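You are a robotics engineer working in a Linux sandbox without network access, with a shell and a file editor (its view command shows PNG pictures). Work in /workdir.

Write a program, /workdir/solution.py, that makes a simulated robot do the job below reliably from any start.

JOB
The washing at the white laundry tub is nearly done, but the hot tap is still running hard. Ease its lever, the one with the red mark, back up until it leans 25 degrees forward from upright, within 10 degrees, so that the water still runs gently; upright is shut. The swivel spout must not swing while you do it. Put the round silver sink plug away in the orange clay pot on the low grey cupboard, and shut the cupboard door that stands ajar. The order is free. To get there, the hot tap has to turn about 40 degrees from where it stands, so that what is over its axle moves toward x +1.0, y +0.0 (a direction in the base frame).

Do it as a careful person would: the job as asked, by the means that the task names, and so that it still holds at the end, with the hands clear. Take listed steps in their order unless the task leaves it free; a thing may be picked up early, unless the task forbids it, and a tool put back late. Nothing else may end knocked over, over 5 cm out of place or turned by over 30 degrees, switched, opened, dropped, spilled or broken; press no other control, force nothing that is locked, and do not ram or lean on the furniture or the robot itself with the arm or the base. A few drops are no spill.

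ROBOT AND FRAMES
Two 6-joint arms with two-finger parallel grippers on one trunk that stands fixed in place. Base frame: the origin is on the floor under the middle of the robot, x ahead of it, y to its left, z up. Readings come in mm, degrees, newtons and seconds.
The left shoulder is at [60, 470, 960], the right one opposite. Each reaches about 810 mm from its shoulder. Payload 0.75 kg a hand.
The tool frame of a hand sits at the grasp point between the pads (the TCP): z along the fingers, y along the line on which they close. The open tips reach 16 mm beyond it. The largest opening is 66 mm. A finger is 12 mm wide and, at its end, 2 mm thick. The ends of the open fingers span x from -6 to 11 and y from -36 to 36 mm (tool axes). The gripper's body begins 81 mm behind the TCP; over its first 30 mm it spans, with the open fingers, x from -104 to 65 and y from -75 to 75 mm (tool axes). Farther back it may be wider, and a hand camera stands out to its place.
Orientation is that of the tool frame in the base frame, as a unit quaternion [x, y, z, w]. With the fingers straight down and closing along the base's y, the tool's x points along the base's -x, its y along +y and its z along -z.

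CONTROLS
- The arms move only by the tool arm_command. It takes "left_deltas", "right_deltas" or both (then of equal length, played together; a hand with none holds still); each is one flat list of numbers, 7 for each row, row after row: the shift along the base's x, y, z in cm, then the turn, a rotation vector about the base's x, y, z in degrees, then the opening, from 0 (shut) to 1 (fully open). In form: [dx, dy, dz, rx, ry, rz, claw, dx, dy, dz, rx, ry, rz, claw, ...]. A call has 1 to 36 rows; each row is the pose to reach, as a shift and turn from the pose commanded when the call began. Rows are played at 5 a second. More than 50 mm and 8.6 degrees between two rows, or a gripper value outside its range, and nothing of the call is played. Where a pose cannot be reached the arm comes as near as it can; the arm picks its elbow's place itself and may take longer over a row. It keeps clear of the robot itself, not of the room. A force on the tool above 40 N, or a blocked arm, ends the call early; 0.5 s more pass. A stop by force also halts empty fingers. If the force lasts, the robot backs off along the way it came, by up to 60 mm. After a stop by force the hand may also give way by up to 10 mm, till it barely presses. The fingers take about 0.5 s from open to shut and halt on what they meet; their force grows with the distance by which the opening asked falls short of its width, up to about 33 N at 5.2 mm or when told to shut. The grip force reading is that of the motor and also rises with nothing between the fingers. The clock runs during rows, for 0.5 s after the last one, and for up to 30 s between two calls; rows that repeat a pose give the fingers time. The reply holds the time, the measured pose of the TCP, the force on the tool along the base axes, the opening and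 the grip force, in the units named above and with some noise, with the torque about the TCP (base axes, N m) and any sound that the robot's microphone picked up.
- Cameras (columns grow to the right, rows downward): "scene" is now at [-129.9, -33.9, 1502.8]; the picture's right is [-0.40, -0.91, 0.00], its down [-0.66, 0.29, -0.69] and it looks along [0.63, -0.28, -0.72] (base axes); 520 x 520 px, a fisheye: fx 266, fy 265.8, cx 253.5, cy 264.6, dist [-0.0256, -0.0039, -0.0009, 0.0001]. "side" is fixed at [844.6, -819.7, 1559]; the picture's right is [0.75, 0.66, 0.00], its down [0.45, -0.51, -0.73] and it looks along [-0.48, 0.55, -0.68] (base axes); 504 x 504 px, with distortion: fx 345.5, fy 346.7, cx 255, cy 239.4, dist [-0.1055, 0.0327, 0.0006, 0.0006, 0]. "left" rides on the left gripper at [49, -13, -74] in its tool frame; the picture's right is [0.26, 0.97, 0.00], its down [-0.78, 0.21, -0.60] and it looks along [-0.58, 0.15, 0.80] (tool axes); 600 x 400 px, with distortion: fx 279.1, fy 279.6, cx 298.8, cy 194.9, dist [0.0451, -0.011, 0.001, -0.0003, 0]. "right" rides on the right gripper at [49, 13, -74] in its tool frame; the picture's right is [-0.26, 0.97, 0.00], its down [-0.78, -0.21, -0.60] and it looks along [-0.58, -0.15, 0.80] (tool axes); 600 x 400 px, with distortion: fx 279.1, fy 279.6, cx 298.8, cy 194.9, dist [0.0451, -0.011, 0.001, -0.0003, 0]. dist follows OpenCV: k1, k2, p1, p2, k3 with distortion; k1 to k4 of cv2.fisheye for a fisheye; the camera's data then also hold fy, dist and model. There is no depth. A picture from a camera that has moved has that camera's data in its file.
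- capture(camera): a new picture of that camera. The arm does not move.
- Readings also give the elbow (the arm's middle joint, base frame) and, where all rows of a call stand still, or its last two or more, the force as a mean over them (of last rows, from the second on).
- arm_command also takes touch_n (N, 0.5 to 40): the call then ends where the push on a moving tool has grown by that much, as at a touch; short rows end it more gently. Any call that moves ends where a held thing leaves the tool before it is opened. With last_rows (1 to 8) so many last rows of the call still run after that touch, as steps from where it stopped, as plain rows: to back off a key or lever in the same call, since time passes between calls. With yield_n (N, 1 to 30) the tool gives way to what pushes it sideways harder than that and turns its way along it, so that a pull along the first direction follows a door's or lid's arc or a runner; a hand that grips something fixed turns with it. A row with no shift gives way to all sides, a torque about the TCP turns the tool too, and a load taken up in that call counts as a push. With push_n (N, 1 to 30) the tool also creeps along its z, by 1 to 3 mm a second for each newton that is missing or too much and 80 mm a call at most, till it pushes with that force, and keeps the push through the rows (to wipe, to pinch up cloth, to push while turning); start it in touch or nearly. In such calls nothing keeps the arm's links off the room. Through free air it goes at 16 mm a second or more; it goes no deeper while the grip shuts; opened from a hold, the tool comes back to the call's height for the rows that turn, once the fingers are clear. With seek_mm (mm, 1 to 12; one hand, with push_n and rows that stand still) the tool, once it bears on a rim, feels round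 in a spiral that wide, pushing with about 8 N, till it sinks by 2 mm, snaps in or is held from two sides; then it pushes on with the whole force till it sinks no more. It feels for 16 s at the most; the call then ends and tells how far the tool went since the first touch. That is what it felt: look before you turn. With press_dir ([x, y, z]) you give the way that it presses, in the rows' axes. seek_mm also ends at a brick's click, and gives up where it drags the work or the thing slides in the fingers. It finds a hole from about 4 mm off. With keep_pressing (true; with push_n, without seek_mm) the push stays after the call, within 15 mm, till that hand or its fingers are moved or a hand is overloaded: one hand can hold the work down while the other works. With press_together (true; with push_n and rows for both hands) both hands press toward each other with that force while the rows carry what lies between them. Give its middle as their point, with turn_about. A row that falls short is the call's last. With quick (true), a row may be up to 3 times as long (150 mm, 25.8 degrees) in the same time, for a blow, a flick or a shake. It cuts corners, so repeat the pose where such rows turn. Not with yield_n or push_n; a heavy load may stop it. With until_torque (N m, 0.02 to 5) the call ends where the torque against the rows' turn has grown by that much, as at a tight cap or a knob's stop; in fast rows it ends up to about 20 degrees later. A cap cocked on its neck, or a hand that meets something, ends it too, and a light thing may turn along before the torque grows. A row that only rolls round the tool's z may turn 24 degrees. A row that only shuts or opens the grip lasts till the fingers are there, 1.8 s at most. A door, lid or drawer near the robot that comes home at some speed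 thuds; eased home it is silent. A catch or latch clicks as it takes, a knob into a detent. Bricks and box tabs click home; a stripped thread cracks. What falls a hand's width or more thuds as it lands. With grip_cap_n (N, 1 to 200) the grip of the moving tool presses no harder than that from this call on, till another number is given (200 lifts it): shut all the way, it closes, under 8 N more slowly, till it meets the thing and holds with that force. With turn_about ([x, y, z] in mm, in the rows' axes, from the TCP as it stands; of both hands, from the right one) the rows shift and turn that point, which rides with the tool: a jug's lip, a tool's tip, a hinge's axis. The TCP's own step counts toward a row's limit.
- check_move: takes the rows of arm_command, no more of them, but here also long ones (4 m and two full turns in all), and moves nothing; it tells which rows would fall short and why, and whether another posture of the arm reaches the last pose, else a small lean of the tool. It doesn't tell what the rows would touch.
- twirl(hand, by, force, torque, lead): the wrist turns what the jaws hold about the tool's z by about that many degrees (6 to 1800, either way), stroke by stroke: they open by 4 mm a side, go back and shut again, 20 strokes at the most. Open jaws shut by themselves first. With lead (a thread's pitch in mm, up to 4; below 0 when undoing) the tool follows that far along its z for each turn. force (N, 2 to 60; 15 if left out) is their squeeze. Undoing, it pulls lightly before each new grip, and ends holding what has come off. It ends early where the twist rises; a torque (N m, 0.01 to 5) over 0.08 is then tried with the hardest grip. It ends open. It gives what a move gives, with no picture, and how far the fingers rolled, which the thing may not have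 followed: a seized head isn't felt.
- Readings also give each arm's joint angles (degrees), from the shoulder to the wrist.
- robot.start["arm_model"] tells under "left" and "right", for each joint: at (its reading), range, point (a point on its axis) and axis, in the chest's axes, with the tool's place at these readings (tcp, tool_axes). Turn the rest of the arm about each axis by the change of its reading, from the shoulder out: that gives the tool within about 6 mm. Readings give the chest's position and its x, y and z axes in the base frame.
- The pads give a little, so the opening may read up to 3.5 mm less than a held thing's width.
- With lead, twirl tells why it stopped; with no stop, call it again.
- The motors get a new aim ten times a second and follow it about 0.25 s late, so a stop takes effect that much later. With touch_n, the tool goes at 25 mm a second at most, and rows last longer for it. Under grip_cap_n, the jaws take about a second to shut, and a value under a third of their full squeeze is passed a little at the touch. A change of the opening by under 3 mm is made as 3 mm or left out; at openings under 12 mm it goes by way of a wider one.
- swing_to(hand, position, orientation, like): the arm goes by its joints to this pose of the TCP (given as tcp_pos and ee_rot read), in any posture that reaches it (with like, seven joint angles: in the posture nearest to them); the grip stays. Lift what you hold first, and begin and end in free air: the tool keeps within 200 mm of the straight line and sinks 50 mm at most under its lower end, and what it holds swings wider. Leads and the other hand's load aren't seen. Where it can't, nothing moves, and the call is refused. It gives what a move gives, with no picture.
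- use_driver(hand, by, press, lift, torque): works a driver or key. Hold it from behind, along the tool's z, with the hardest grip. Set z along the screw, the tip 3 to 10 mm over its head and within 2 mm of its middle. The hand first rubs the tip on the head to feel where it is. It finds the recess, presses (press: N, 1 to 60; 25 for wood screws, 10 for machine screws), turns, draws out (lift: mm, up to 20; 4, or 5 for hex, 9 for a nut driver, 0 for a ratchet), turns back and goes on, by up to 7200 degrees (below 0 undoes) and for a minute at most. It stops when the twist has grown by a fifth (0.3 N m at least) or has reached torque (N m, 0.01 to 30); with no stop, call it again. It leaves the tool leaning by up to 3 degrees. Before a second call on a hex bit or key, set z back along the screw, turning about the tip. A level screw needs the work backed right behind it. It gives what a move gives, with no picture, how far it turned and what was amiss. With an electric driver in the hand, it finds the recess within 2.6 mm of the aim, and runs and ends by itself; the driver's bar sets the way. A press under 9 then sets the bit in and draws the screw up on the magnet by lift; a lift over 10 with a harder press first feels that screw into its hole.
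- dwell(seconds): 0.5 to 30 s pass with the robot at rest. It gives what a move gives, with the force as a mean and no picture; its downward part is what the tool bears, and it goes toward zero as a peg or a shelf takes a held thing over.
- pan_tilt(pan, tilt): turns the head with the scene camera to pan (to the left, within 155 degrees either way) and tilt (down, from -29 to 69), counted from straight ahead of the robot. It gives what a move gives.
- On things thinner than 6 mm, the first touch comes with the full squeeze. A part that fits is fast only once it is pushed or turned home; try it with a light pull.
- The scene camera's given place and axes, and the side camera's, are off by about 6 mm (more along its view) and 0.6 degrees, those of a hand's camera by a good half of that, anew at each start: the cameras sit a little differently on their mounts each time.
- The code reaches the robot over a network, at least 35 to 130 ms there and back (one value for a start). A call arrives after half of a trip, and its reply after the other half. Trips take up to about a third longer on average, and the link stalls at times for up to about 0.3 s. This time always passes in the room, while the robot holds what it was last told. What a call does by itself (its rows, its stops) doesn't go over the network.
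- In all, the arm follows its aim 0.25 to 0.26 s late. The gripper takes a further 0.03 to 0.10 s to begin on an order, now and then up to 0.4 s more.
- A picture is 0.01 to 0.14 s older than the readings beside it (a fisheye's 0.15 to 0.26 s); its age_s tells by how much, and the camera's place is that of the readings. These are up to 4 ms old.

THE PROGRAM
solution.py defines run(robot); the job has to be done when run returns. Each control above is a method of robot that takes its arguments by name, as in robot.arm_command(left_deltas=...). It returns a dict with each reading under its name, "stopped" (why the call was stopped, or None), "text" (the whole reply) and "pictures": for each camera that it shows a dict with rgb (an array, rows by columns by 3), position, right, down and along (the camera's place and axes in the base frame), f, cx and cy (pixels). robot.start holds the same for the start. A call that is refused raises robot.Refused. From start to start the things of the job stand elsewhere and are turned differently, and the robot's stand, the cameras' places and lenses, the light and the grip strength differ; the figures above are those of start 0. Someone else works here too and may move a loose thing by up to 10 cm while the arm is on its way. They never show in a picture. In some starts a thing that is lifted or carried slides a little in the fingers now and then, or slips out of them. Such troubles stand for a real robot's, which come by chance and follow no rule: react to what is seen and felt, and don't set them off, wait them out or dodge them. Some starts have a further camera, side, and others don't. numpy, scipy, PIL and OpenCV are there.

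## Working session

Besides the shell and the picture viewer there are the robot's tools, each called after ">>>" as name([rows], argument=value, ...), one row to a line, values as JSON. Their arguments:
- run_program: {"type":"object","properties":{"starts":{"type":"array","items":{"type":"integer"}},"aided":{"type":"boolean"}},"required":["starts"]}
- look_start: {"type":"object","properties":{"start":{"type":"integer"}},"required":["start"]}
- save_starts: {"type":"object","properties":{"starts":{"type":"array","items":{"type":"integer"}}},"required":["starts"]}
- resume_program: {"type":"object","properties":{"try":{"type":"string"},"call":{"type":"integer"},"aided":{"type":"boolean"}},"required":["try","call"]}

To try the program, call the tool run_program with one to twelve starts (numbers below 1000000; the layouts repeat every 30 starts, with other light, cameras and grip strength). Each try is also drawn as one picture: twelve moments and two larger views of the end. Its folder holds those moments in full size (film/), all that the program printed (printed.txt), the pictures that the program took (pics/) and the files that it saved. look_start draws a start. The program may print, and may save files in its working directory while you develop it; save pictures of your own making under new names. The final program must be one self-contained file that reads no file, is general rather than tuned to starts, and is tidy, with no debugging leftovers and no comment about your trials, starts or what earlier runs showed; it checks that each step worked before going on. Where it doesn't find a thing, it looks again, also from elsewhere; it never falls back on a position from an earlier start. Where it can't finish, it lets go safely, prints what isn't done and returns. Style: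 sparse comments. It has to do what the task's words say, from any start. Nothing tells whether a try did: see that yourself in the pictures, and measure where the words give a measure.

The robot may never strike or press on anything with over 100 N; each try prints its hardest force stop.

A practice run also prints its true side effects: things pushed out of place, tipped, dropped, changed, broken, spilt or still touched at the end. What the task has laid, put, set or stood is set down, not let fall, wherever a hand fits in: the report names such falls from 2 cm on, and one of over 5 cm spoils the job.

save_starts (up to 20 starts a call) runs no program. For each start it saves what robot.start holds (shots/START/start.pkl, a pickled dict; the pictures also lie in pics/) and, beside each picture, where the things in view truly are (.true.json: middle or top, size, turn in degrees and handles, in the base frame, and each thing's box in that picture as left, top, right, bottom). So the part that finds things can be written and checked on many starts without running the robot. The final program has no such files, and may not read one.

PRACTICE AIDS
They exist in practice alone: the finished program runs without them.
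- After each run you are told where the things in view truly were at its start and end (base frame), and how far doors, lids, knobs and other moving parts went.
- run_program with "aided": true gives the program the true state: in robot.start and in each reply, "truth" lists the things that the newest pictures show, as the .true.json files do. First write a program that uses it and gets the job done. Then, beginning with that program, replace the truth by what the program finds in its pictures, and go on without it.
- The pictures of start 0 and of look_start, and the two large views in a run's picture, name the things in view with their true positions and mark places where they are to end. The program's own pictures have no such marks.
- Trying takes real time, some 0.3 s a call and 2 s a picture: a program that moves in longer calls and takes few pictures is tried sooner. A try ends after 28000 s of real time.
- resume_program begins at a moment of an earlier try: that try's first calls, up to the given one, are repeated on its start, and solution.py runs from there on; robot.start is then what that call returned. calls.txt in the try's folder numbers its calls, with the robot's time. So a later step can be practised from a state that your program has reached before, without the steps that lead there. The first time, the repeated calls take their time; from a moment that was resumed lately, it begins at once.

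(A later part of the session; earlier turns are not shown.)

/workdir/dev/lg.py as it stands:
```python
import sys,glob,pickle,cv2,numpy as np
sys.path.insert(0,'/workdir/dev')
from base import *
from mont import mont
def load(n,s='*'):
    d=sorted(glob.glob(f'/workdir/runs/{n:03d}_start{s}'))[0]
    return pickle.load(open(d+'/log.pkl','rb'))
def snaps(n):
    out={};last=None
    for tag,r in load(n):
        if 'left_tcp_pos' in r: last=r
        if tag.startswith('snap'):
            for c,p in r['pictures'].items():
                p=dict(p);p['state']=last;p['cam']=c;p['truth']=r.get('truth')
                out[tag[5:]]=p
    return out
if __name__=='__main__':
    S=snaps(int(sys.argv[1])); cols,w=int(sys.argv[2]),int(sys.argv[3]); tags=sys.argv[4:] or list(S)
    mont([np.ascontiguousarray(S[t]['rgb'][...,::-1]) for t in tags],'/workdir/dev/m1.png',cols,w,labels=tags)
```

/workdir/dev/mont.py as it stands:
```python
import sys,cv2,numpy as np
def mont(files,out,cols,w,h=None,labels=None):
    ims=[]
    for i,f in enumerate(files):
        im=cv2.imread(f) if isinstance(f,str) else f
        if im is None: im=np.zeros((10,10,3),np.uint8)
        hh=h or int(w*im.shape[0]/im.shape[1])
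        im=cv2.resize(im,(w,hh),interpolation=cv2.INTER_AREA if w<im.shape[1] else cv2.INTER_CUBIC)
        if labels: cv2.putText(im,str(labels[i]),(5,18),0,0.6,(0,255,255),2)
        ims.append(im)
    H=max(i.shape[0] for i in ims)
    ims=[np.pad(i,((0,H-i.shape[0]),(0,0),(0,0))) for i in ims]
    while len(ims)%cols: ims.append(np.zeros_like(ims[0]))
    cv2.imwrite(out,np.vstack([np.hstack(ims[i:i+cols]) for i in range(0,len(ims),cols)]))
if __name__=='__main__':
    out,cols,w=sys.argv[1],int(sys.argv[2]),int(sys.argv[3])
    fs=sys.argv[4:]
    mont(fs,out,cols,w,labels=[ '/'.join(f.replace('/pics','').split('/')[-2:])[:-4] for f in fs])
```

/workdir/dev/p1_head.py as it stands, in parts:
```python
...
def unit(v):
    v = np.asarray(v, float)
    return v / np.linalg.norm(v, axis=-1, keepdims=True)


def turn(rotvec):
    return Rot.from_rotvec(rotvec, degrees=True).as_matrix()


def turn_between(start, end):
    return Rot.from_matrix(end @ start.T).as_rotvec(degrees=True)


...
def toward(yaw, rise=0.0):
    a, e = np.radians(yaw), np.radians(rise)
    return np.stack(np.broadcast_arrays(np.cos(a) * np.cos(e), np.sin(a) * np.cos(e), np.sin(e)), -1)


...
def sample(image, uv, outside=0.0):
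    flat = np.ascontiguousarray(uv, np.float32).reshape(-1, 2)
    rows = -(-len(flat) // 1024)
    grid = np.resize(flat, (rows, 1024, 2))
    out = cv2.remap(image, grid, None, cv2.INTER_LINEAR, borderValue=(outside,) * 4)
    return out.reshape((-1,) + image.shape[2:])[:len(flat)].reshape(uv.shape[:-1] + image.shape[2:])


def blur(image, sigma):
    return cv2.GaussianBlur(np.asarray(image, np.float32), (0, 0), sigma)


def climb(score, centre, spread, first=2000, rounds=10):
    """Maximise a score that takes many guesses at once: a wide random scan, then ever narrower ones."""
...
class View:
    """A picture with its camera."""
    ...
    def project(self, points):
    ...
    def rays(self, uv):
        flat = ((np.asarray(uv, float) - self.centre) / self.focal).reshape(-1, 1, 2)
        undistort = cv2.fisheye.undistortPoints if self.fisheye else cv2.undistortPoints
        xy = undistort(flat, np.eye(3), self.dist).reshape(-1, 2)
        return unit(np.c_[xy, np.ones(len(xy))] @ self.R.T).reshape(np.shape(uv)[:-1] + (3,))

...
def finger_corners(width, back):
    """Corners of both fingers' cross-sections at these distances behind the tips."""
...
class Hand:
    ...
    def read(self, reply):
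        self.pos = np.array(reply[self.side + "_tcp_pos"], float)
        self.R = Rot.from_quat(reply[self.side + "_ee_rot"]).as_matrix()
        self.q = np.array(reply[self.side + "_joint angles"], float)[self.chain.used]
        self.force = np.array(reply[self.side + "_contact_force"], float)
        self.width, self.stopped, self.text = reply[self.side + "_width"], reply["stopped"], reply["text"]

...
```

View /workdir/dev/m1.png

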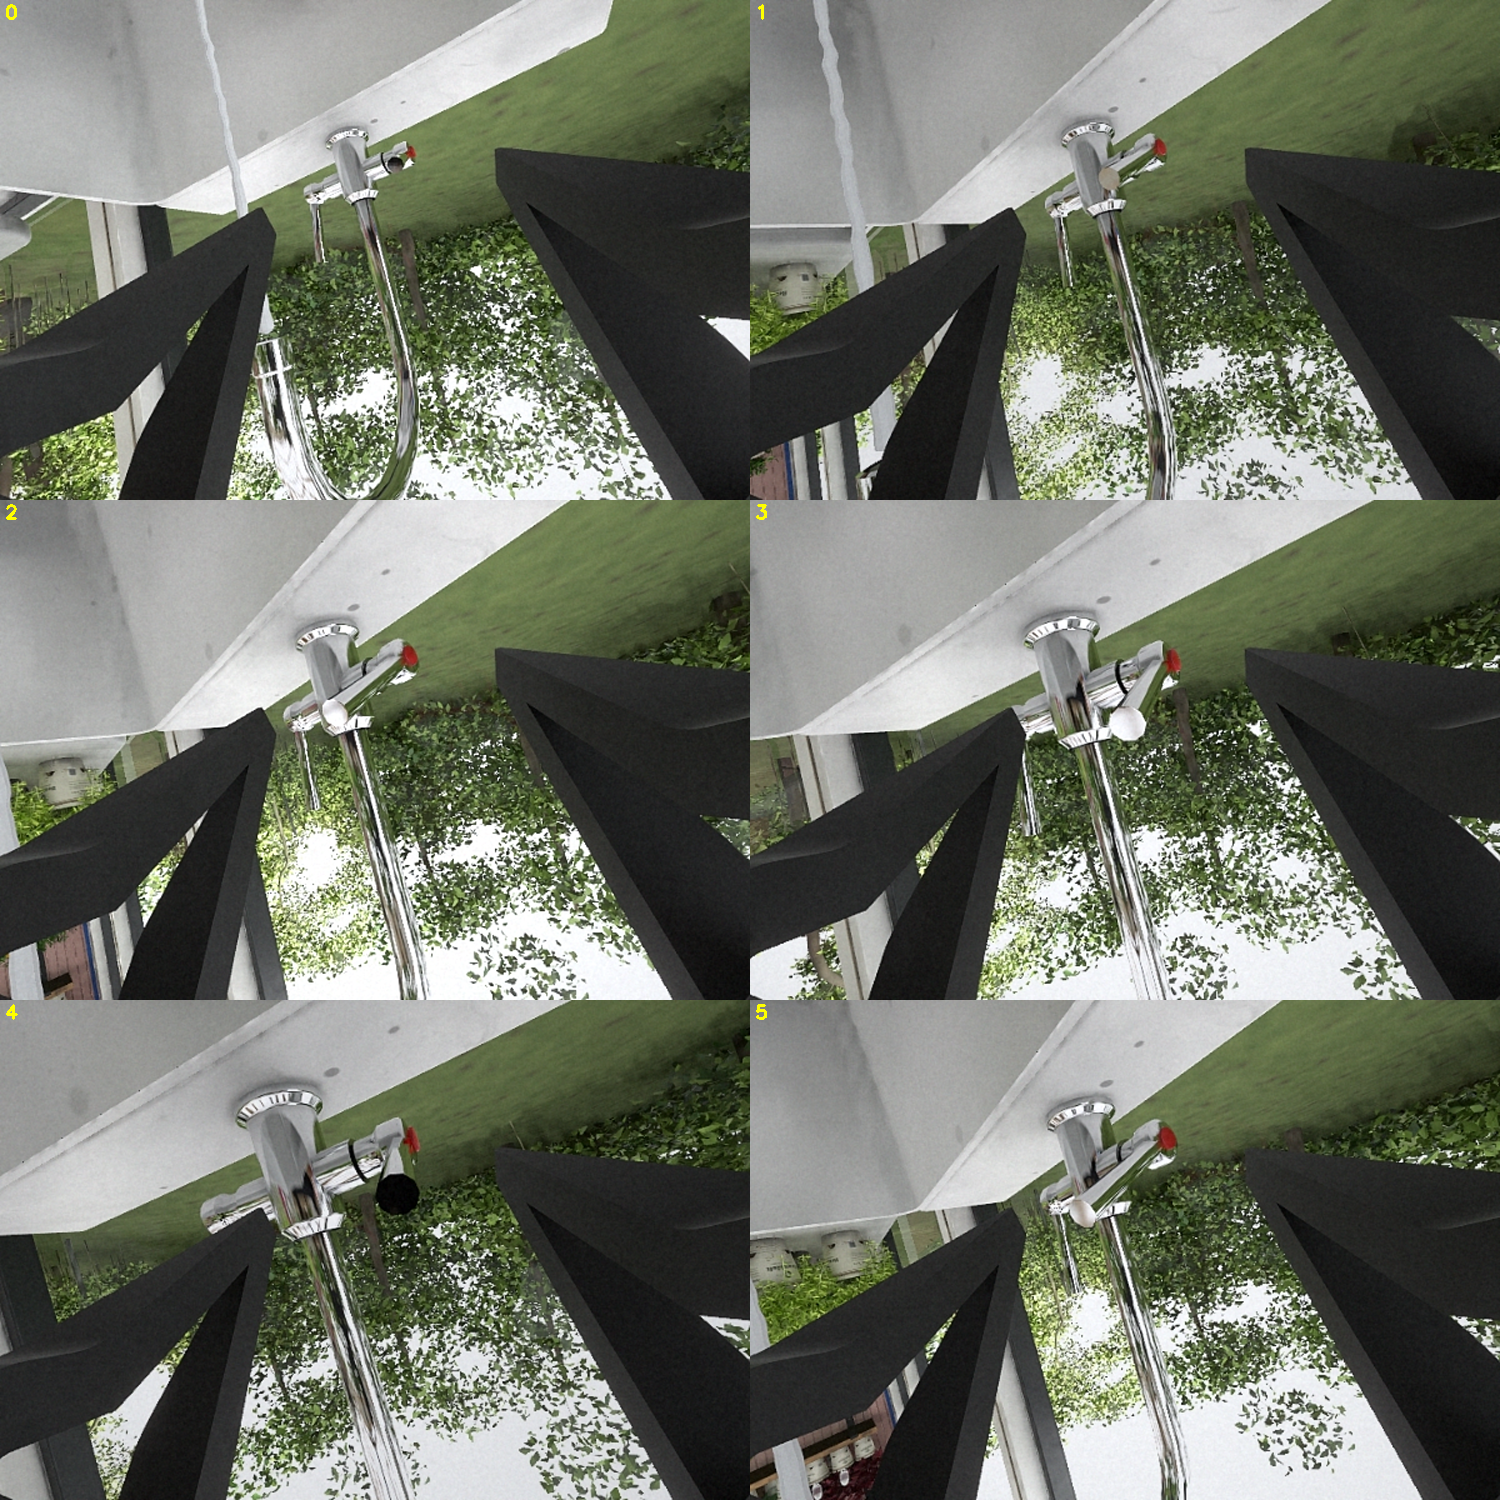

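```bash
cd /workdir/dev; cat > p3_tapsee.py <<'E'
# ---------------------------------------------------------------- seeing the tap

# The tap, measured from the hub of its hot lever: the red mark, and its tubes as two ends and a radius.
MARK = np.array([0, 9.0, 0])
TAP_TUBES = [((0, -72, 48), (0, -72, 120), 12.5), ((0, -72, 120), (0, -72, 200), 12.5), ((0, -72, -40), (0, -72, 30), 20),
             ((0, -12, 0), (0, -48, 0), 12.5), ((0, -98, 0), (0, -134, 0), 12.5), ((0, -144, 16), (0, -144, 82), 7.5)]
LEVER_LENGTH, LEVER_RADIUS = 85.0, 7.5


def lever_way(lean):
    """The direction of a lever that leans toward the robot by this angle."""
    return toward(180, 90 - np.asarray(lean, float))


def red_spots(view):
    """Pixels of small, strongly red patches, the reddest first."""
    r, g, b = np.moveaxis(blur(view.rgb, 0.7), -1, 0)
    red = np.clip((r - np.maximum(g, b) - np.abs(g - b)) / (r + 30) - 0.15, 0, 1) * view.clear
    spot = blur(red, 1.5) - 1.5 * blur(red, 12)
    peaks = np.argwhere((spot == cv2.dilate(spot, np.ones((21, 21)))) & (spot > 0.03))
    rows, columns = np.indices(red.shape)
    for v, u in sorted(peaks, key=lambda p: -spot[tuple(p)])[:4]:
        weight = red**2 * (np.hypot(rows - v, columns - u) < 14)
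        yield np.array([np.sum(weight * columns), np.sum(weight * rows)]) / weight.sum()


def streak_field(view):
    """How clearly, and which way, the picture is streaked at each pixel. Chrome tubes are streaked lengthwise."""
    shade = np.sqrt(blur(view.rgb, 0.7) + 10)
    gx, gy = (cv2.Sobel(shade, cv2.CV_32F, *d) / 8 for d in ((1, 0), (0, 1)))
    xx, yy, xy = (blur(p.mean(2), 1.3) for p in (gx * gx, gy * gy, gx * gy))
    return np.dstack([xx - yy, 2 * xy]) * (view.clear / (xx + yy + 0.01))[..., None]


def tube_score(view, field, start, end, radius):
    """How well tubes between these ends (one for each guess) match the streaks: inside them, and not beside."""
    side = unit(np.cross(end - start, start - view.pos))
    pixel = np.linalg.norm((start + end) / 2 - view.pos, axis=-1, keepdims=True) / view.focal[0]
    offsets = np.hstack([(radius - pixel) * np.linspace(-1, 1, 5), (radius + 4.5 * pixel) * [-1, 1]])
    along = start[:, None] + (end - start)[:, None] * np.linspace(0, 1, 9)[:, None]
    uv = view.project(along[:, :, None] + side[:, None, None] * offsets[:, None, :, None])
    u, v = np.moveaxis(unit(np.gradient(uv, axis=1) + 1e-9), -1, 0)
    match = np.clip(np.sum(sample(field, uv) * np.stack([v * v - u * u, -2 * u * v], -1), -1), 0, 1) ** 3
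    return match.mean(1) @ [0.25, 0.17, 0.16, 0.17, 0.25, -0.25, -0.25]


class Tap:
    """The tap as one picture shows it: its hub and its axes in the frame of the hand's readings."""

    def __init__(self, view, field, spot, near, far):
        self.view, self.field = view, field
        ray = view.rays(spot)

        def poses(guesses):
            axes = turn(guesses[:, 1:])
            return view.pos + ray * np.exp(guesses[:, :1]) - axes @ MARK, axes

        def score(guesses):
            hub, axes = poses(guesses)
            tubes = [tube_score(view, field, hub + axes @ a, hub + axes @ b, r) for a, b, r in TAP_TUBES]
            return np.mean(tubes, 0) - np.sum(guesses[:, 1:] ** 2, 1) / 2500

        best, self.fit = climb(score, [np.log(near * far) / 2, 0, 0, 0], [np.log(far / near) / 2, 7, 7, 6], first=2400)
        (self.hub,), (self.axes,) = poses(best[None])

    def lean(self):
        """The hot lever's angle from upright, and how well it shows."""
        angles = np.arange(-10, 95, 0.5)
        ways = lever_way(angles) @ self.axes.T
        fits = tube_score(self.view, self.field, self.hub + 20 * ways, self.hub + (LEVER_LENGTH - 4) * ways, LEVER_RADIUS)
        fits = np.convolve(fits, np.ones(5) / 5, "same")
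        return angles[fits.argmax()], fits.max()


E
cat > t2.py <<'E'
import pickle,json,time,sys
from lg import load,snaps,mont
for f in ('p1_head','p2_plugsee','p3_tapsee'): exec(open(f+'.py').read())
np.set_printoptions(linewidth=200,precision=1,suppress=True)
def draw(v,tap,lean,s=2,half=(150,130)):
    im=cv2.resize(v.rgb[...,::-1].astype(np.uint8),None,fx=s,fy=s,interpolation=cv2.INTER_CUBIC)
    w=lever_way(lean)
    for a,b,r in TAP_TUBES+[(w*10,w*LEVER_LENGTH,LEVER_RADIUS)]:
        A,B=tap.hub+tap.axes@a,tap.hub+tap.axes@b
        sd=unit(np.cross(B-A,A-v.pos))
        P=v.project(np.array([A+sd*r,B+sd*r,B-sd*r,A-sd*r]))
        cv2.polylines(im,[((P+.5)*s*8).astype(np.int32)],True,(255,0,255),1,cv2.LINE_AA,3)
    c=(v.project(tap.hub+[0,-55,30])*s).astype(int)
    im=cv2.getRectSubPix(im,(half[0]*2*s,half[1]*2*s),(float(c[0]),float(c[1])))
    return im[::-1,::-1].copy() if v.R[2,1]>0 else im
def masked(p,st,side='right'):
    v=View(p);pos=np.array(st[side+'_tcp_pos']);R=Rot.from_quat(st[side+'_ee_rot']).as_matrix()
    for corners in finger_corners(st[side+'_width'], [0, 30, 55, 60, 68]):
        cv2.fillConvexPoly(v.clear, cv2.convexHull(v.project(pos + corners @ R.T).astype(np.int32)), 0)
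    v.clear = cv2.erode(v.clear, np.ones((15, 15)));return v
if __name__=='__main__':
  ims=[]
  for n,tags,hub in ((3,[f'tap{i}' for i in range(6)],[834,-408,910]),(2,['r0','r1','r2','r3'],[834,-408,910])):
    S=snaps(n)
    for t in tags:
        v=masked(S[t],S[t]['state']);t0=time.time();F=streak_field(v)
        taps=[Tap(v,F,s,100,700) for s in red_spots(v)]
        if not taps: print(t,'none');continue
        tap=max(taps,key=lambda t:t.fit);l=tap.lean()
        print(t,[round(x.fit,2) for x in taps],tap.hub-hub,'range',np.linalg.norm(tap.hub-v.pos).round(),np.linalg.norm(hub-v.pos).round(),turn_between(np.eye(3),tap.axes),l,round(time.time()-t0,1))
        ims.append(draw(v,tap,l[0]))
  mont(ims,'m1.png',3,520)
E
python3 t2.py
```

```text
tap0 [np.float64(0.44)] [ 34.9 -18.   -7. ] range 440.0 401.0 [-5.5 -0.8  1. ] (np.float64(69.5), np.float64(0.14146959237219936)) 0.4
tap1 [np.float64(0.42)] [ 36.3 -28.6  -6.7] range 345.0 300.0 [-6.4 -1.3 -2.2] (np.float64(62.0), np.float64(0.5210084863067)) 0.4
tap2 [np.float64(0.37)] [ 31.8 -28.8  -2.9] range 283.0 241.0 [-3.5  1.6 -2.4] (np.float64(65.5), np.float64(0.5065308478032948)) 0.4
tap3 [np.float64(0.33)] [ 29.1 -15.4  -2.7] range 245.0 212.0 [-0.8  6.8 -1.9] (np.float64(69.0), np.float64(0.34579119113349965)) 0.4
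tap4 [np.float64(0.27)] [ 40.1 -11.9 -10.8] range 243.0 200.0 [-3.2  0.8 -1.4] (np.float64(60.5), np.float64(0.2092792754505901)) 0.4
tap5 [np.float64(0.37)] [ 22.8 -24.4   2.2] range 257.0 225.0 [-3.1  2.9 -3.1] (np.float64(65.5), np.float64(0.5548387086091308)) 0.4
r0 none
r1 [np.float64(0.36)] [60.7  9.4  2.4] range 440.0 384.0 [-5.1 -0.6  0.6] (np.float64(-9.0), np.float64(0.03441740605614558)) 0.4
r2 [np.float64(0.37)] [39.  16.8  3.3] range 324.0 290.0 [-4.3  3.8  0.4] (np.float64(63.5), np.float64(0.29143549969488314)) 0.4
r3 [np.float64(0.1), np.float64(0.13)] [-138.   193.7  190.2] range 774.0 769.0 [ 0.   5.1 -2.3] (np.float64(13.0), np.float64(0.014226553071627637)) 0.8
```

View /workdir/dev/m1.png

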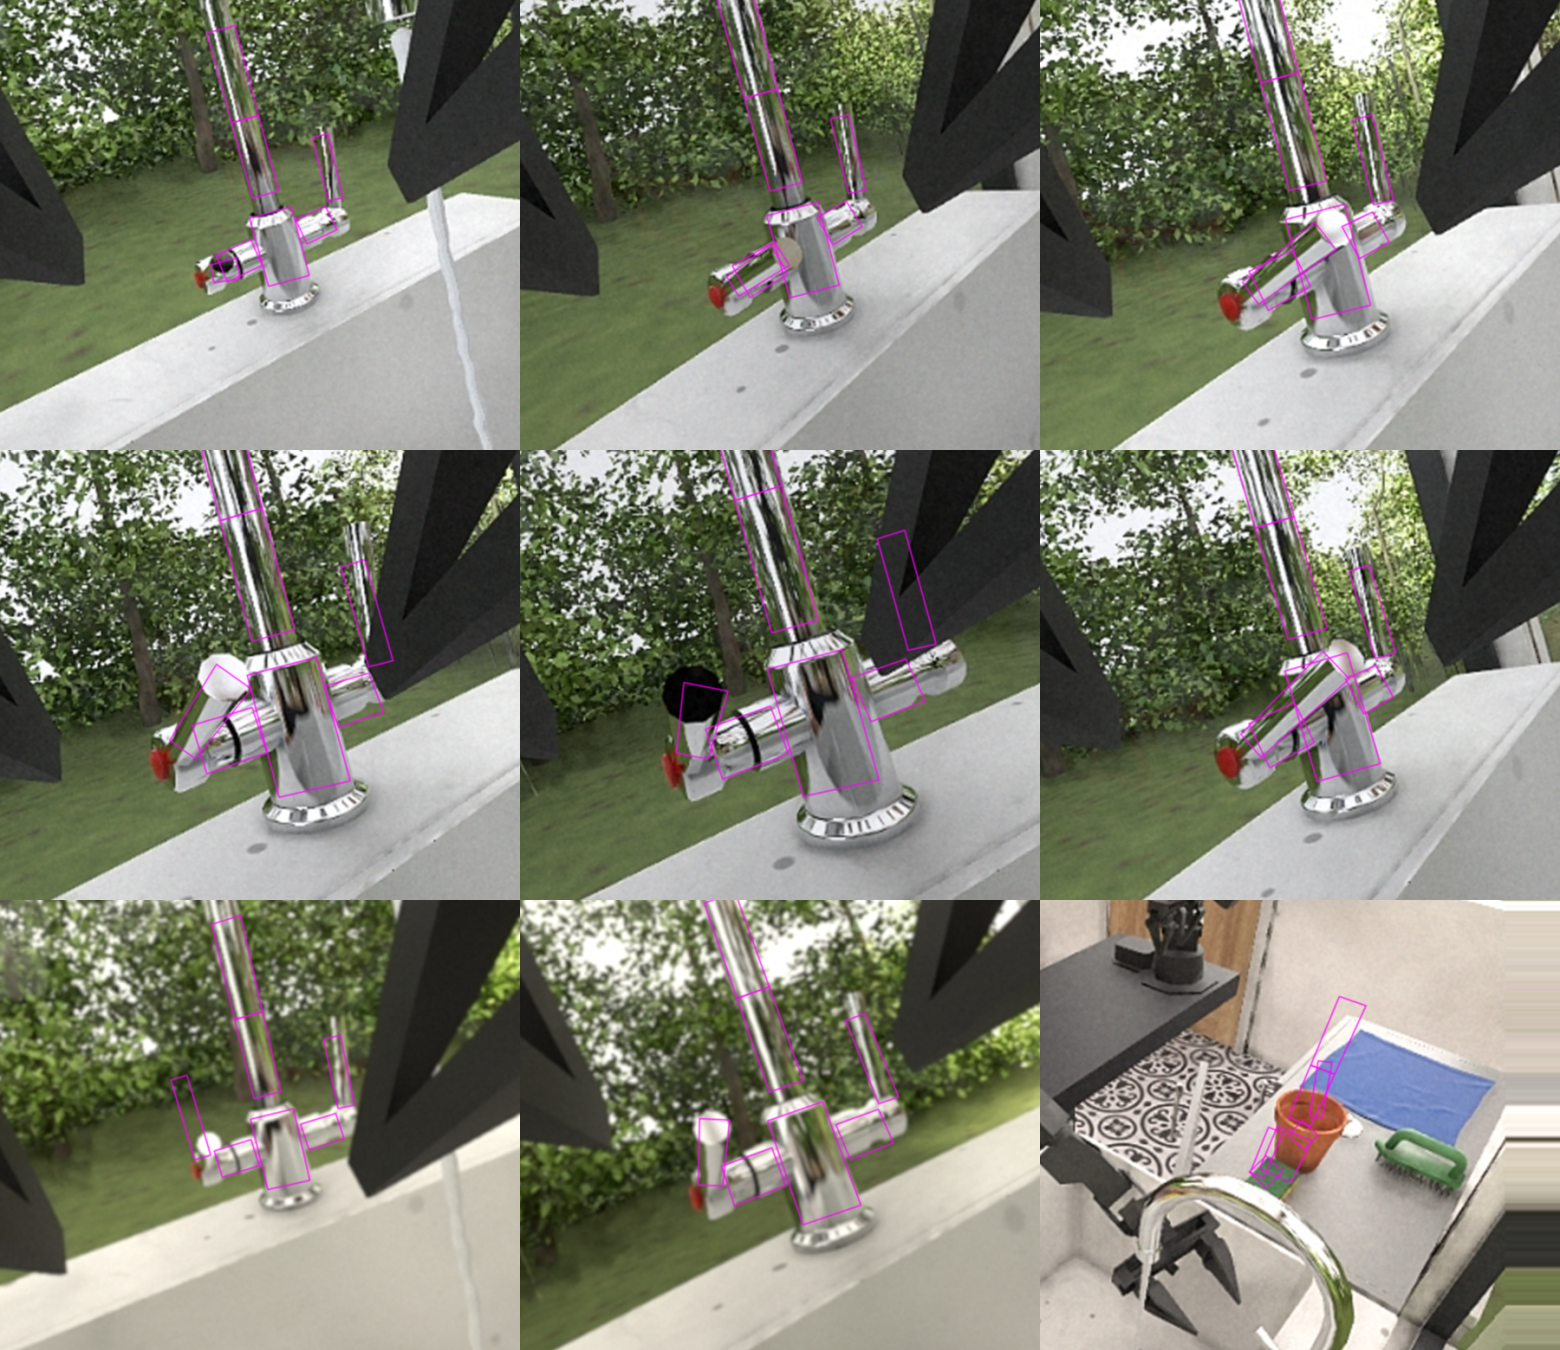

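```bash
cd /workdir/dev; cat > g5.py <<'E'
exec(open('t2.py').read().split("if __name__")[0])
S=snaps(3)
V=[masked(S[f'tap{i}'],S[f'tap{i}']['state']) for i in range(6)]
uv=[next(red_spots(v)) for v in V]
ims=[]
for i in (2,3,4,5):
    v=V[i];s=6;c=(uv[i]+[-75,15]).astype(int);x0,y0=c[0]-95,max(c[1]-60,0)
    im=cv2.resize(v.rgb[y0:y0+170,x0:x0+190,::-1].astype(np.uint8),None,fx=s,fy=s,interpolation=cv2.INTER_CUBIC)
    for x in range(-(-x0//20)*20,x0+190,20):
        for y in range(-(-y0//20)*20,y0+170,20):
            cv2.drawMarker(im,(int((x-x0+.5)*s),int((y-y0+.5)*s)),(255,0,255),0,8)
        cv2.putText(im,str(x),(int((x-x0+.5)*s)-15,16),0,.6,(255,0,255),2)
    for y in range(-(-y0//20)*20,y0+170,20): cv2.putText(im,str(y),(2,int((y-y0+.5)*s)+5),0,.6,(255,0,255),2)
    ims.append(im);print(i,uv[i],x0,y0)
mont(ims,'m1.png',2,950)
E
python3 g5.py
```

```text
2 [327.2 124.4] 157 79
3 [337.9 129.2] 167 84
4 [328.8 111.7] 158 66
5 [333.3 110.6] 163 65
```

View /workdir/dev/m1.png

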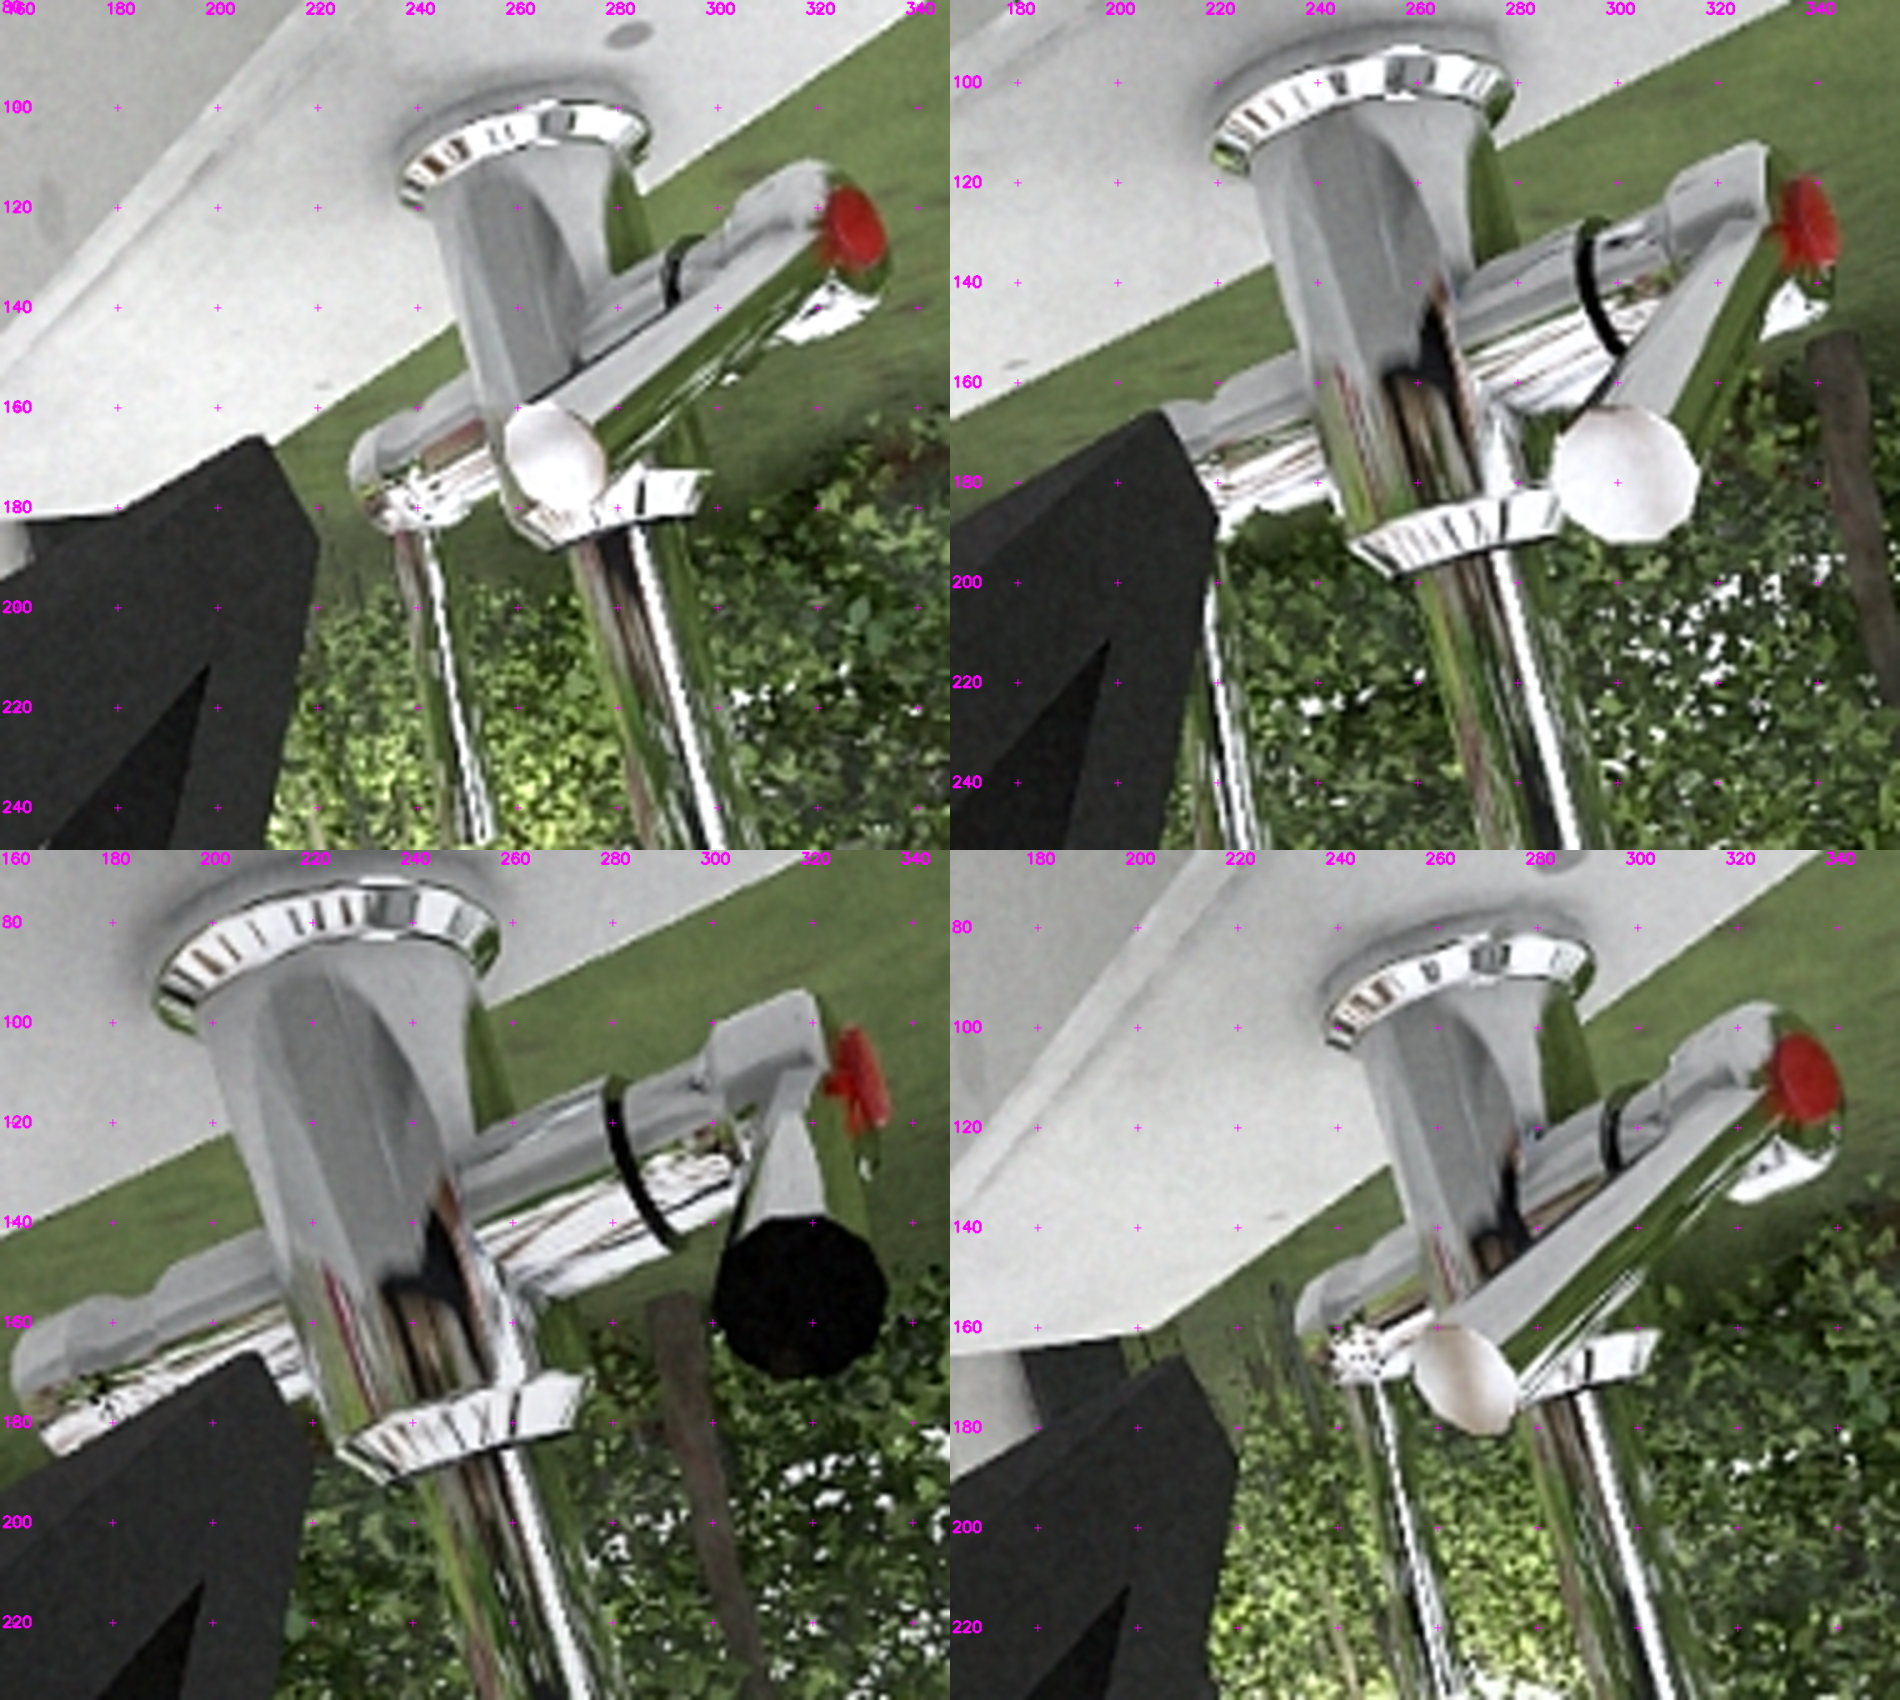

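```bash
cd /workdir/dev; cat > g6.py <<'E'
exec(open('t2.py').read().split("if __name__")[0])
S=snaps(3)
V=[masked(S[f'tap{i}'],S[f'tap{i}']['state']) for i in range(6)]
uv=[next(red_spots(v)) for v in V]
obs=[(i,'mark',uv[i]) for i in range(6)]
obs+=[(2,'cap',(267.5,169.9)),(3,'cap',(301.9,178.3)),(4,'cap',(317.7,154.9)),(5,'cap',(265.5,170.3)),
(2,'fl',(261.3,111.9)),(3,'fl',(248.9,107.7)),(4,'fl',(222.7,89.5)),(5,'fl',(264.7,94.7)),
(2,'col',(278.7,177.7)),(3,'col',(268.3,186.5)),(4,'col',(249.9,177.7)),(3,'ring',(300.3,140.9)),(4,'ring',(287.3,128.1)),
(0,'cap',(394.5*.8,163*.8)),(1,'cap',(358*.8,178*.8)),(0,'fl',(347*.8,138*.8)),(1,'fl',(338*.8,133*.8)),(0,'ctop',(320*.8,261*.8)),(1,'ctop',(316.5*.8,286*.8)),(2,'ctop',(315*.8,308*.8)),(3,'ctop',(283*.8,334*.8))]
def pts(x):
    my,L,cy,fz,cz=x[:5];a=np.radians(65)
    return dict(mark=[834,my,910],cap=[834-L*np.sin(a),cy,910+L*np.cos(a)],fl=[834,-480,fz],col=[834,-480,cz],ring=[834,-439,910],ctop=[834,-960-cy,910+L])
def views(x):
    out=[]
    for i,v in enumerate(V):
        w=copy.copy(v);w.R=turn(x[11+3*i:14+3*i]+x[29:32])@v.R@turn(x[5:8]);w.pos=[834,-439,910]+turn(x[29:32])@(v.pos-[834,-439,910])+x[8:11];out.append(w)
    return out
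def res(x):
    P=pts(x);W=views(x)
    return np.r_[np.concatenate([W[i].project(np.array(P[n],float))-u for i,n,u in obs]),x[11:29]/.4,x[29:32]/2,x[5:8]/4]
x=np.r_[-405,85,-405,865,945,np.zeros(27)]
r=least_squares(res,x);print(r.x[:11],r.x[11:29],r.x[29:]);print(r.fun[:2*len(obs)])
J=r.jac;print(np.sqrt(np.diag(np.linalg.inv(J.T@J)))[:11])
W=views(r.x);ims=[]
for i in (4,3):
    v=W[i];s=4
    Z,Y=np.meshgrid(np.arange(1040,840,-1/s),np.arange(-380,-580,-1/s),indexing='ij')
    im=sample(v.rgb,v.project(np.stack([Z*0+834,Y,Z],-1)))[...,::-1].astype(np.uint8).copy()
    for z in range(840,1040,10):
        for y in range(-580,-380,10): cv2.circle(im,((-380-y)*s,(1040-z)*s),1,(255,0,255),-1)
        cv2.putText(im,str(z),(2,(1040-z)*s+3),0,.4,(0,255,255))
    for y in range(-580,-380,20): cv2.putText(im,str(y),((-380-y)*s-15,12),0,.4,(0,255,255))
    ims.append(im)
mont(ims,'m1.png',2,800)
E
python3 g6.py
```

```text
[-407.6   86.1 -404.6  863.7  934.6    1.7   -1.2    4.8   -1.2   -3.7    0.9] [-0.2 -0.4  0.1 -0.3  0.4  0.3  0.4  0.4  0.1  0.4 -0.3 -0.2 -0.1 -1.1 -0.4  0.6  0.8 -0. ] [-1.3  0.   0.2]
[ 0.4 -0.8 -0.4 -0.6 -0.4 -0.6 -0.2 -1.2 -0.2  0.5 -0.5 -0.6  0.3 -0.2 -0.5 -0.2 -0.3  0.9  0.3 -0.1  0.2 -0.8 -0.  -0.3  0.6 -0.4 -0.2 -0.4  0.4  0.1  0.9 -0.2 -0.6  0.   1.6  1.7  0.4  0.3  0.2
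  0.4  0.1 -0.8 -0.3  0.7 -0.8  1.8 -0.   0.2  1.3 -0.7 -0.4  0.8 -1.8  0.1]
[0.8 1.2 1.5 0.8 0.8 0.5 0.6 0.8 2.6 2.4 2.4]
```

View /workdir/dev/m1.png

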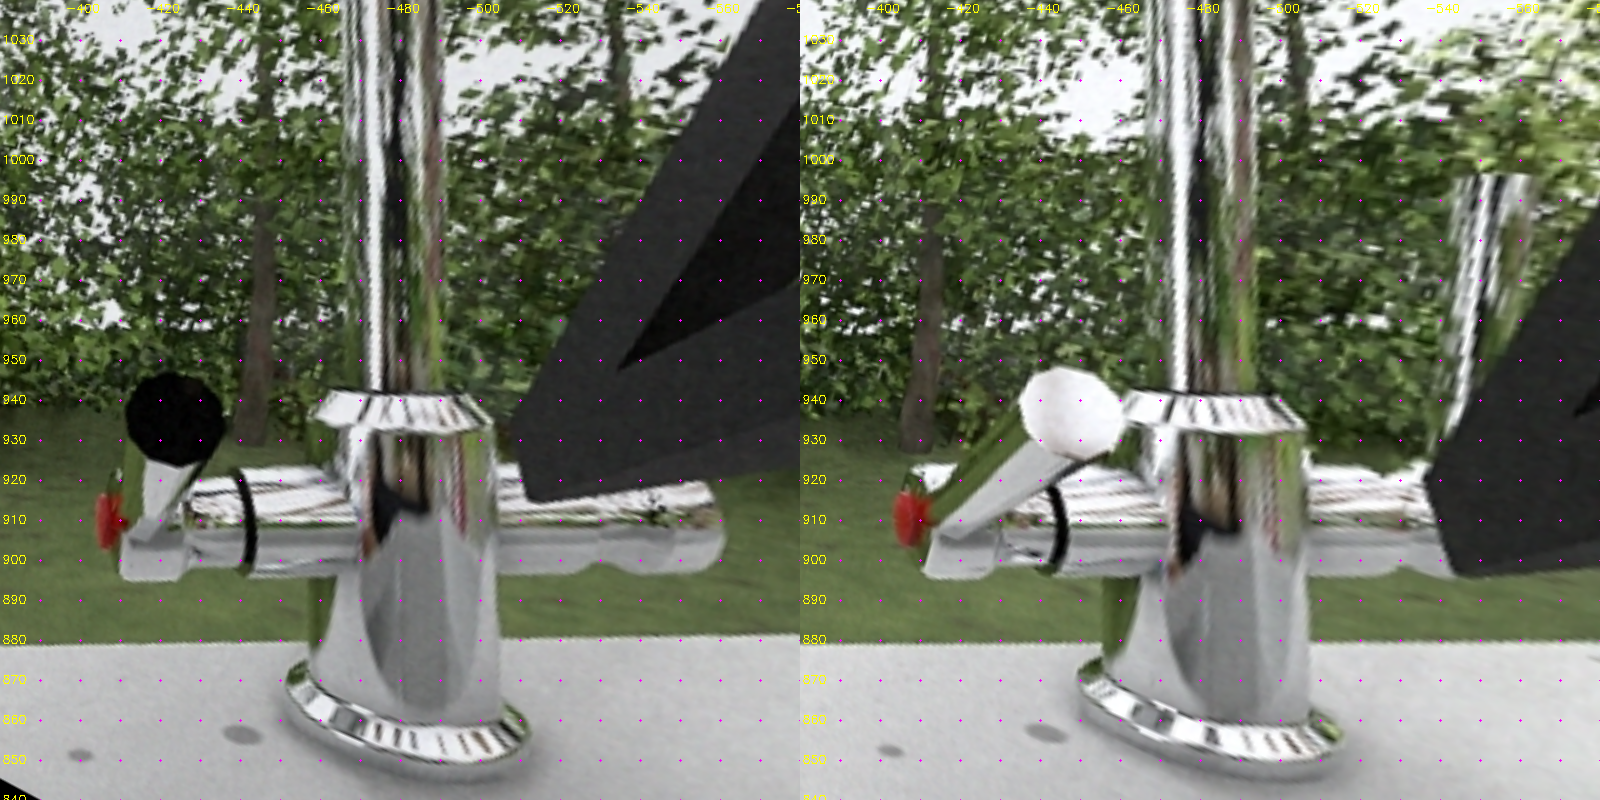

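```bash
cd /workdir/dev; cat > p3_tapsee.py <<'E'
# ---------------------------------------------------------------- seeing the tap

# The tap's tubes, each as two ends and a radius, measured from the red mark on the hot lever's axle.
TAP_TUBES = [((0, -72.5, 36), (0, -72.5, 110), 12), ((0, -72.5, 110), (0, -72.5, 190), 12),
             ((0, -72.5, -38), (0, -72.5, 20), 22.5), ((0, -20, 0), (0, -50, 0), 13), ((0, -96, 0), (0, -130, 0), 13),
             ((0, -137, 16), (0, -147.5, 82), 7)]
LEVER_RADIUS = 7.0


def on_lever(lean, radius):
    """A point of the hot lever, which splays outward a little, when it leans toward the robot by this angle."""
    return radius * toward(180, 90 - np.asarray(lean, float)) + [0, 0.157 * radius - 10.5, 0]


def red_spots(view):
    """Pixels of small, strongly red patches, the reddest first."""
    r, g, b = np.moveaxis(blur(view.rgb, 0.7), -1, 0)
    red = np.clip((r - np.maximum(g, b) - np.abs(g - b)) / (r + 30) - 0.15, 0, 1) * view.clear
    spot = blur(red, 1.5) - 1.5 * blur(red, 12)
    peaks = np.argwhere((spot == cv2.dilate(spot, np.ones((21, 21)))) & (spot > 0.03))
    rows, columns = np.indices(red.shape)
    for v, u in sorted(peaks, key=lambda p: -spot[tuple(p)])[:4]:
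        weight = red**2 * (np.hypot(rows - v, columns - u) < 18)
        yield np.array([np.sum(weight * columns), np.sum(weight * rows)]) / weight.sum()


def streak_field(view):
    """How clearly, and which way, the picture is streaked at each pixel. Chrome tubes are streaked lengthwise."""
    shade = np.sqrt(blur(view.rgb, 0.7) + 10)
    gx, gy = (cv2.Sobel(shade, cv2.CV_32F, *d) / 8 for d in ((1, 0), (0, 1)))
    xx, yy, xy = (blur(p.mean(2), 1.3) for p in (gx * gx, gy * gy, gx * gy))
    return np.dstack([xx - yy, 2 * xy]) * (view.clear / (xx + yy + 0.01))[..., None]


def tube_score(view, field, start, end, radius):
    """How well tubes between these ends (one for each guess) match the streaks: inside them, and not beside."""
    side = unit(np.cross(end - start, start - view.pos))
    pixel = np.linalg.norm((start + end) / 2 - view.pos, axis=-1, keepdims=True) / view.focal[0]
    offsets = np.hstack([(radius - pixel) * np.linspace(-1, 1, 5), (radius + 4.5 * pixel) * [-1, 1]])
    along = start[:, None] + (end - start)[:, None] * np.linspace(0, 1, 9)[:, None]
    uv = view.project(along[:, :, None] + side[:, None, None] * offsets[:, None, :, None])
    u, v = np.moveaxis(unit(np.gradient(uv, axis=1) + 1e-9), -1, 0)
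    match = np.clip(np.sum(sample(field, uv) * np.stack([v * v - u * u, -2 * u * v], -1), -1), 0, 1) ** 3
    return match.mean(1) @ [0.25, 0.17, 0.16, 0.17, 0.25, -0.25, -0.25]


class Tap:
    """The tap as one picture shows it: its red mark and its axes in the frame of the hand's readings."""

    def __init__(self, view, field, spot, near, far):
        self.view, self.field = view, field
        ray = view.rays(spot)

        def poses(guesses):
            return view.pos + ray * np.exp(guesses[:, :1]), turn(guesses[:, 1:])

        def score(guesses):
            mark, axes = poses(guesses)
            tubes = [tube_score(view, field, mark + axes @ a, mark + axes @ b, r) for a, b, r in TAP_TUBES]
            return np.mean(tubes, 0) - np.sum(guesses[:, 1:] ** 2, 1) / 2500

        best, self.fit = climb(score, [np.log(near * far) / 2, 0, 0, 0], [np.log(far / near) / 2, 7, 7, 6], first=2400)
        (self.mark,), (self.axes,) = poses(best[None])

    def lever(self, lean, radius):
        return self.mark + on_lever(lean, radius) @ self.axes.T

    def lean(self):
        """The hot lever's angle from upright, and how well it shows."""
        angles = np.arange(-10, 95, 0.5)
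        fits = tube_score(self.view, self.field, self.lever(angles, 20), self.lever(angles, 80), LEVER_RADIUS)
        fits = np.convolve(fits, np.ones(5) / 5, "same")
        return angles[fits.argmax()], fits.max()


E
python3 - <<'E'
s=open('t2.py').read()
s=s.replace("    w=lever_way(lean)\n","").replace("(w*10,w*LEVER_LENGTH,LEVER_RADIUS)","(on_lever(lean,10),on_lever(lean,86),LEVER_RADIUS)").replace('tap.hub','tap.mark').replace("-408","-407.5").replace("['r0','r1','r2','r3']","['r1','r2']")
open('t2.py','w').write(s)
E
python3 t2.py
```

```text
tap0 [np.float64(0.44)] [11.1 -3.3  1.5] range 411.0 401.0 [-4.9 -2.6  1.1] (np.float64(67.0), np.float64(0.19879484624072036)) 0.4
tap1 [np.float64(0.41)] [14.8 -7.7  1.7] range 314.0 299.0 [-6.2 -2.3 -1.3] (np.float64(61.0), np.float64(0.6150250514509501)) 0.4
tap2 [np.float64(0.38)] [ 5.2 -1.6  6.1] range 244.0 241.0 [-4.5  0.8 -0.9] (np.float64(65.5), np.float64(0.4773440000641926)) 0.4
tap3 [np.float64(0.34)] [9.2 0.1 2.2] range 220.0 212.0 [-3.9  2.3 -1. ] (np.float64(69.0), np.float64(0.4641747473016826)) 0.4
tap4 [np.float64(0.28)] [ 5.   2.3 -1.6] range 204.0 200.0 [-4.2  1.7  0.8] (np.float64(71.5), np.float64(0.2875608655021939)) 0.4
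tap5 [np.float64(0.38)] [-4.9  6.   9.9] range 215.0 225.0 [-3.1  1.7  0.7] (np.float64(64.5), np.float64(0.42586801448816897)) 0.4
r1 [np.float64(0.39)] [ 8.5 24.8 14.1] range 385.0 384.0 [-5.7  0.   5.2] (np.float64(63.5), np.float64(0.08772699750088195)) 0.4
r2 [np.float64(0.39)] [17.8 28.2  5.5] range 301.0 290.0 [-6.  -0.9  2.3] (np.float64(68.5), np.float64(0.3976510811798846)) 0.4
```

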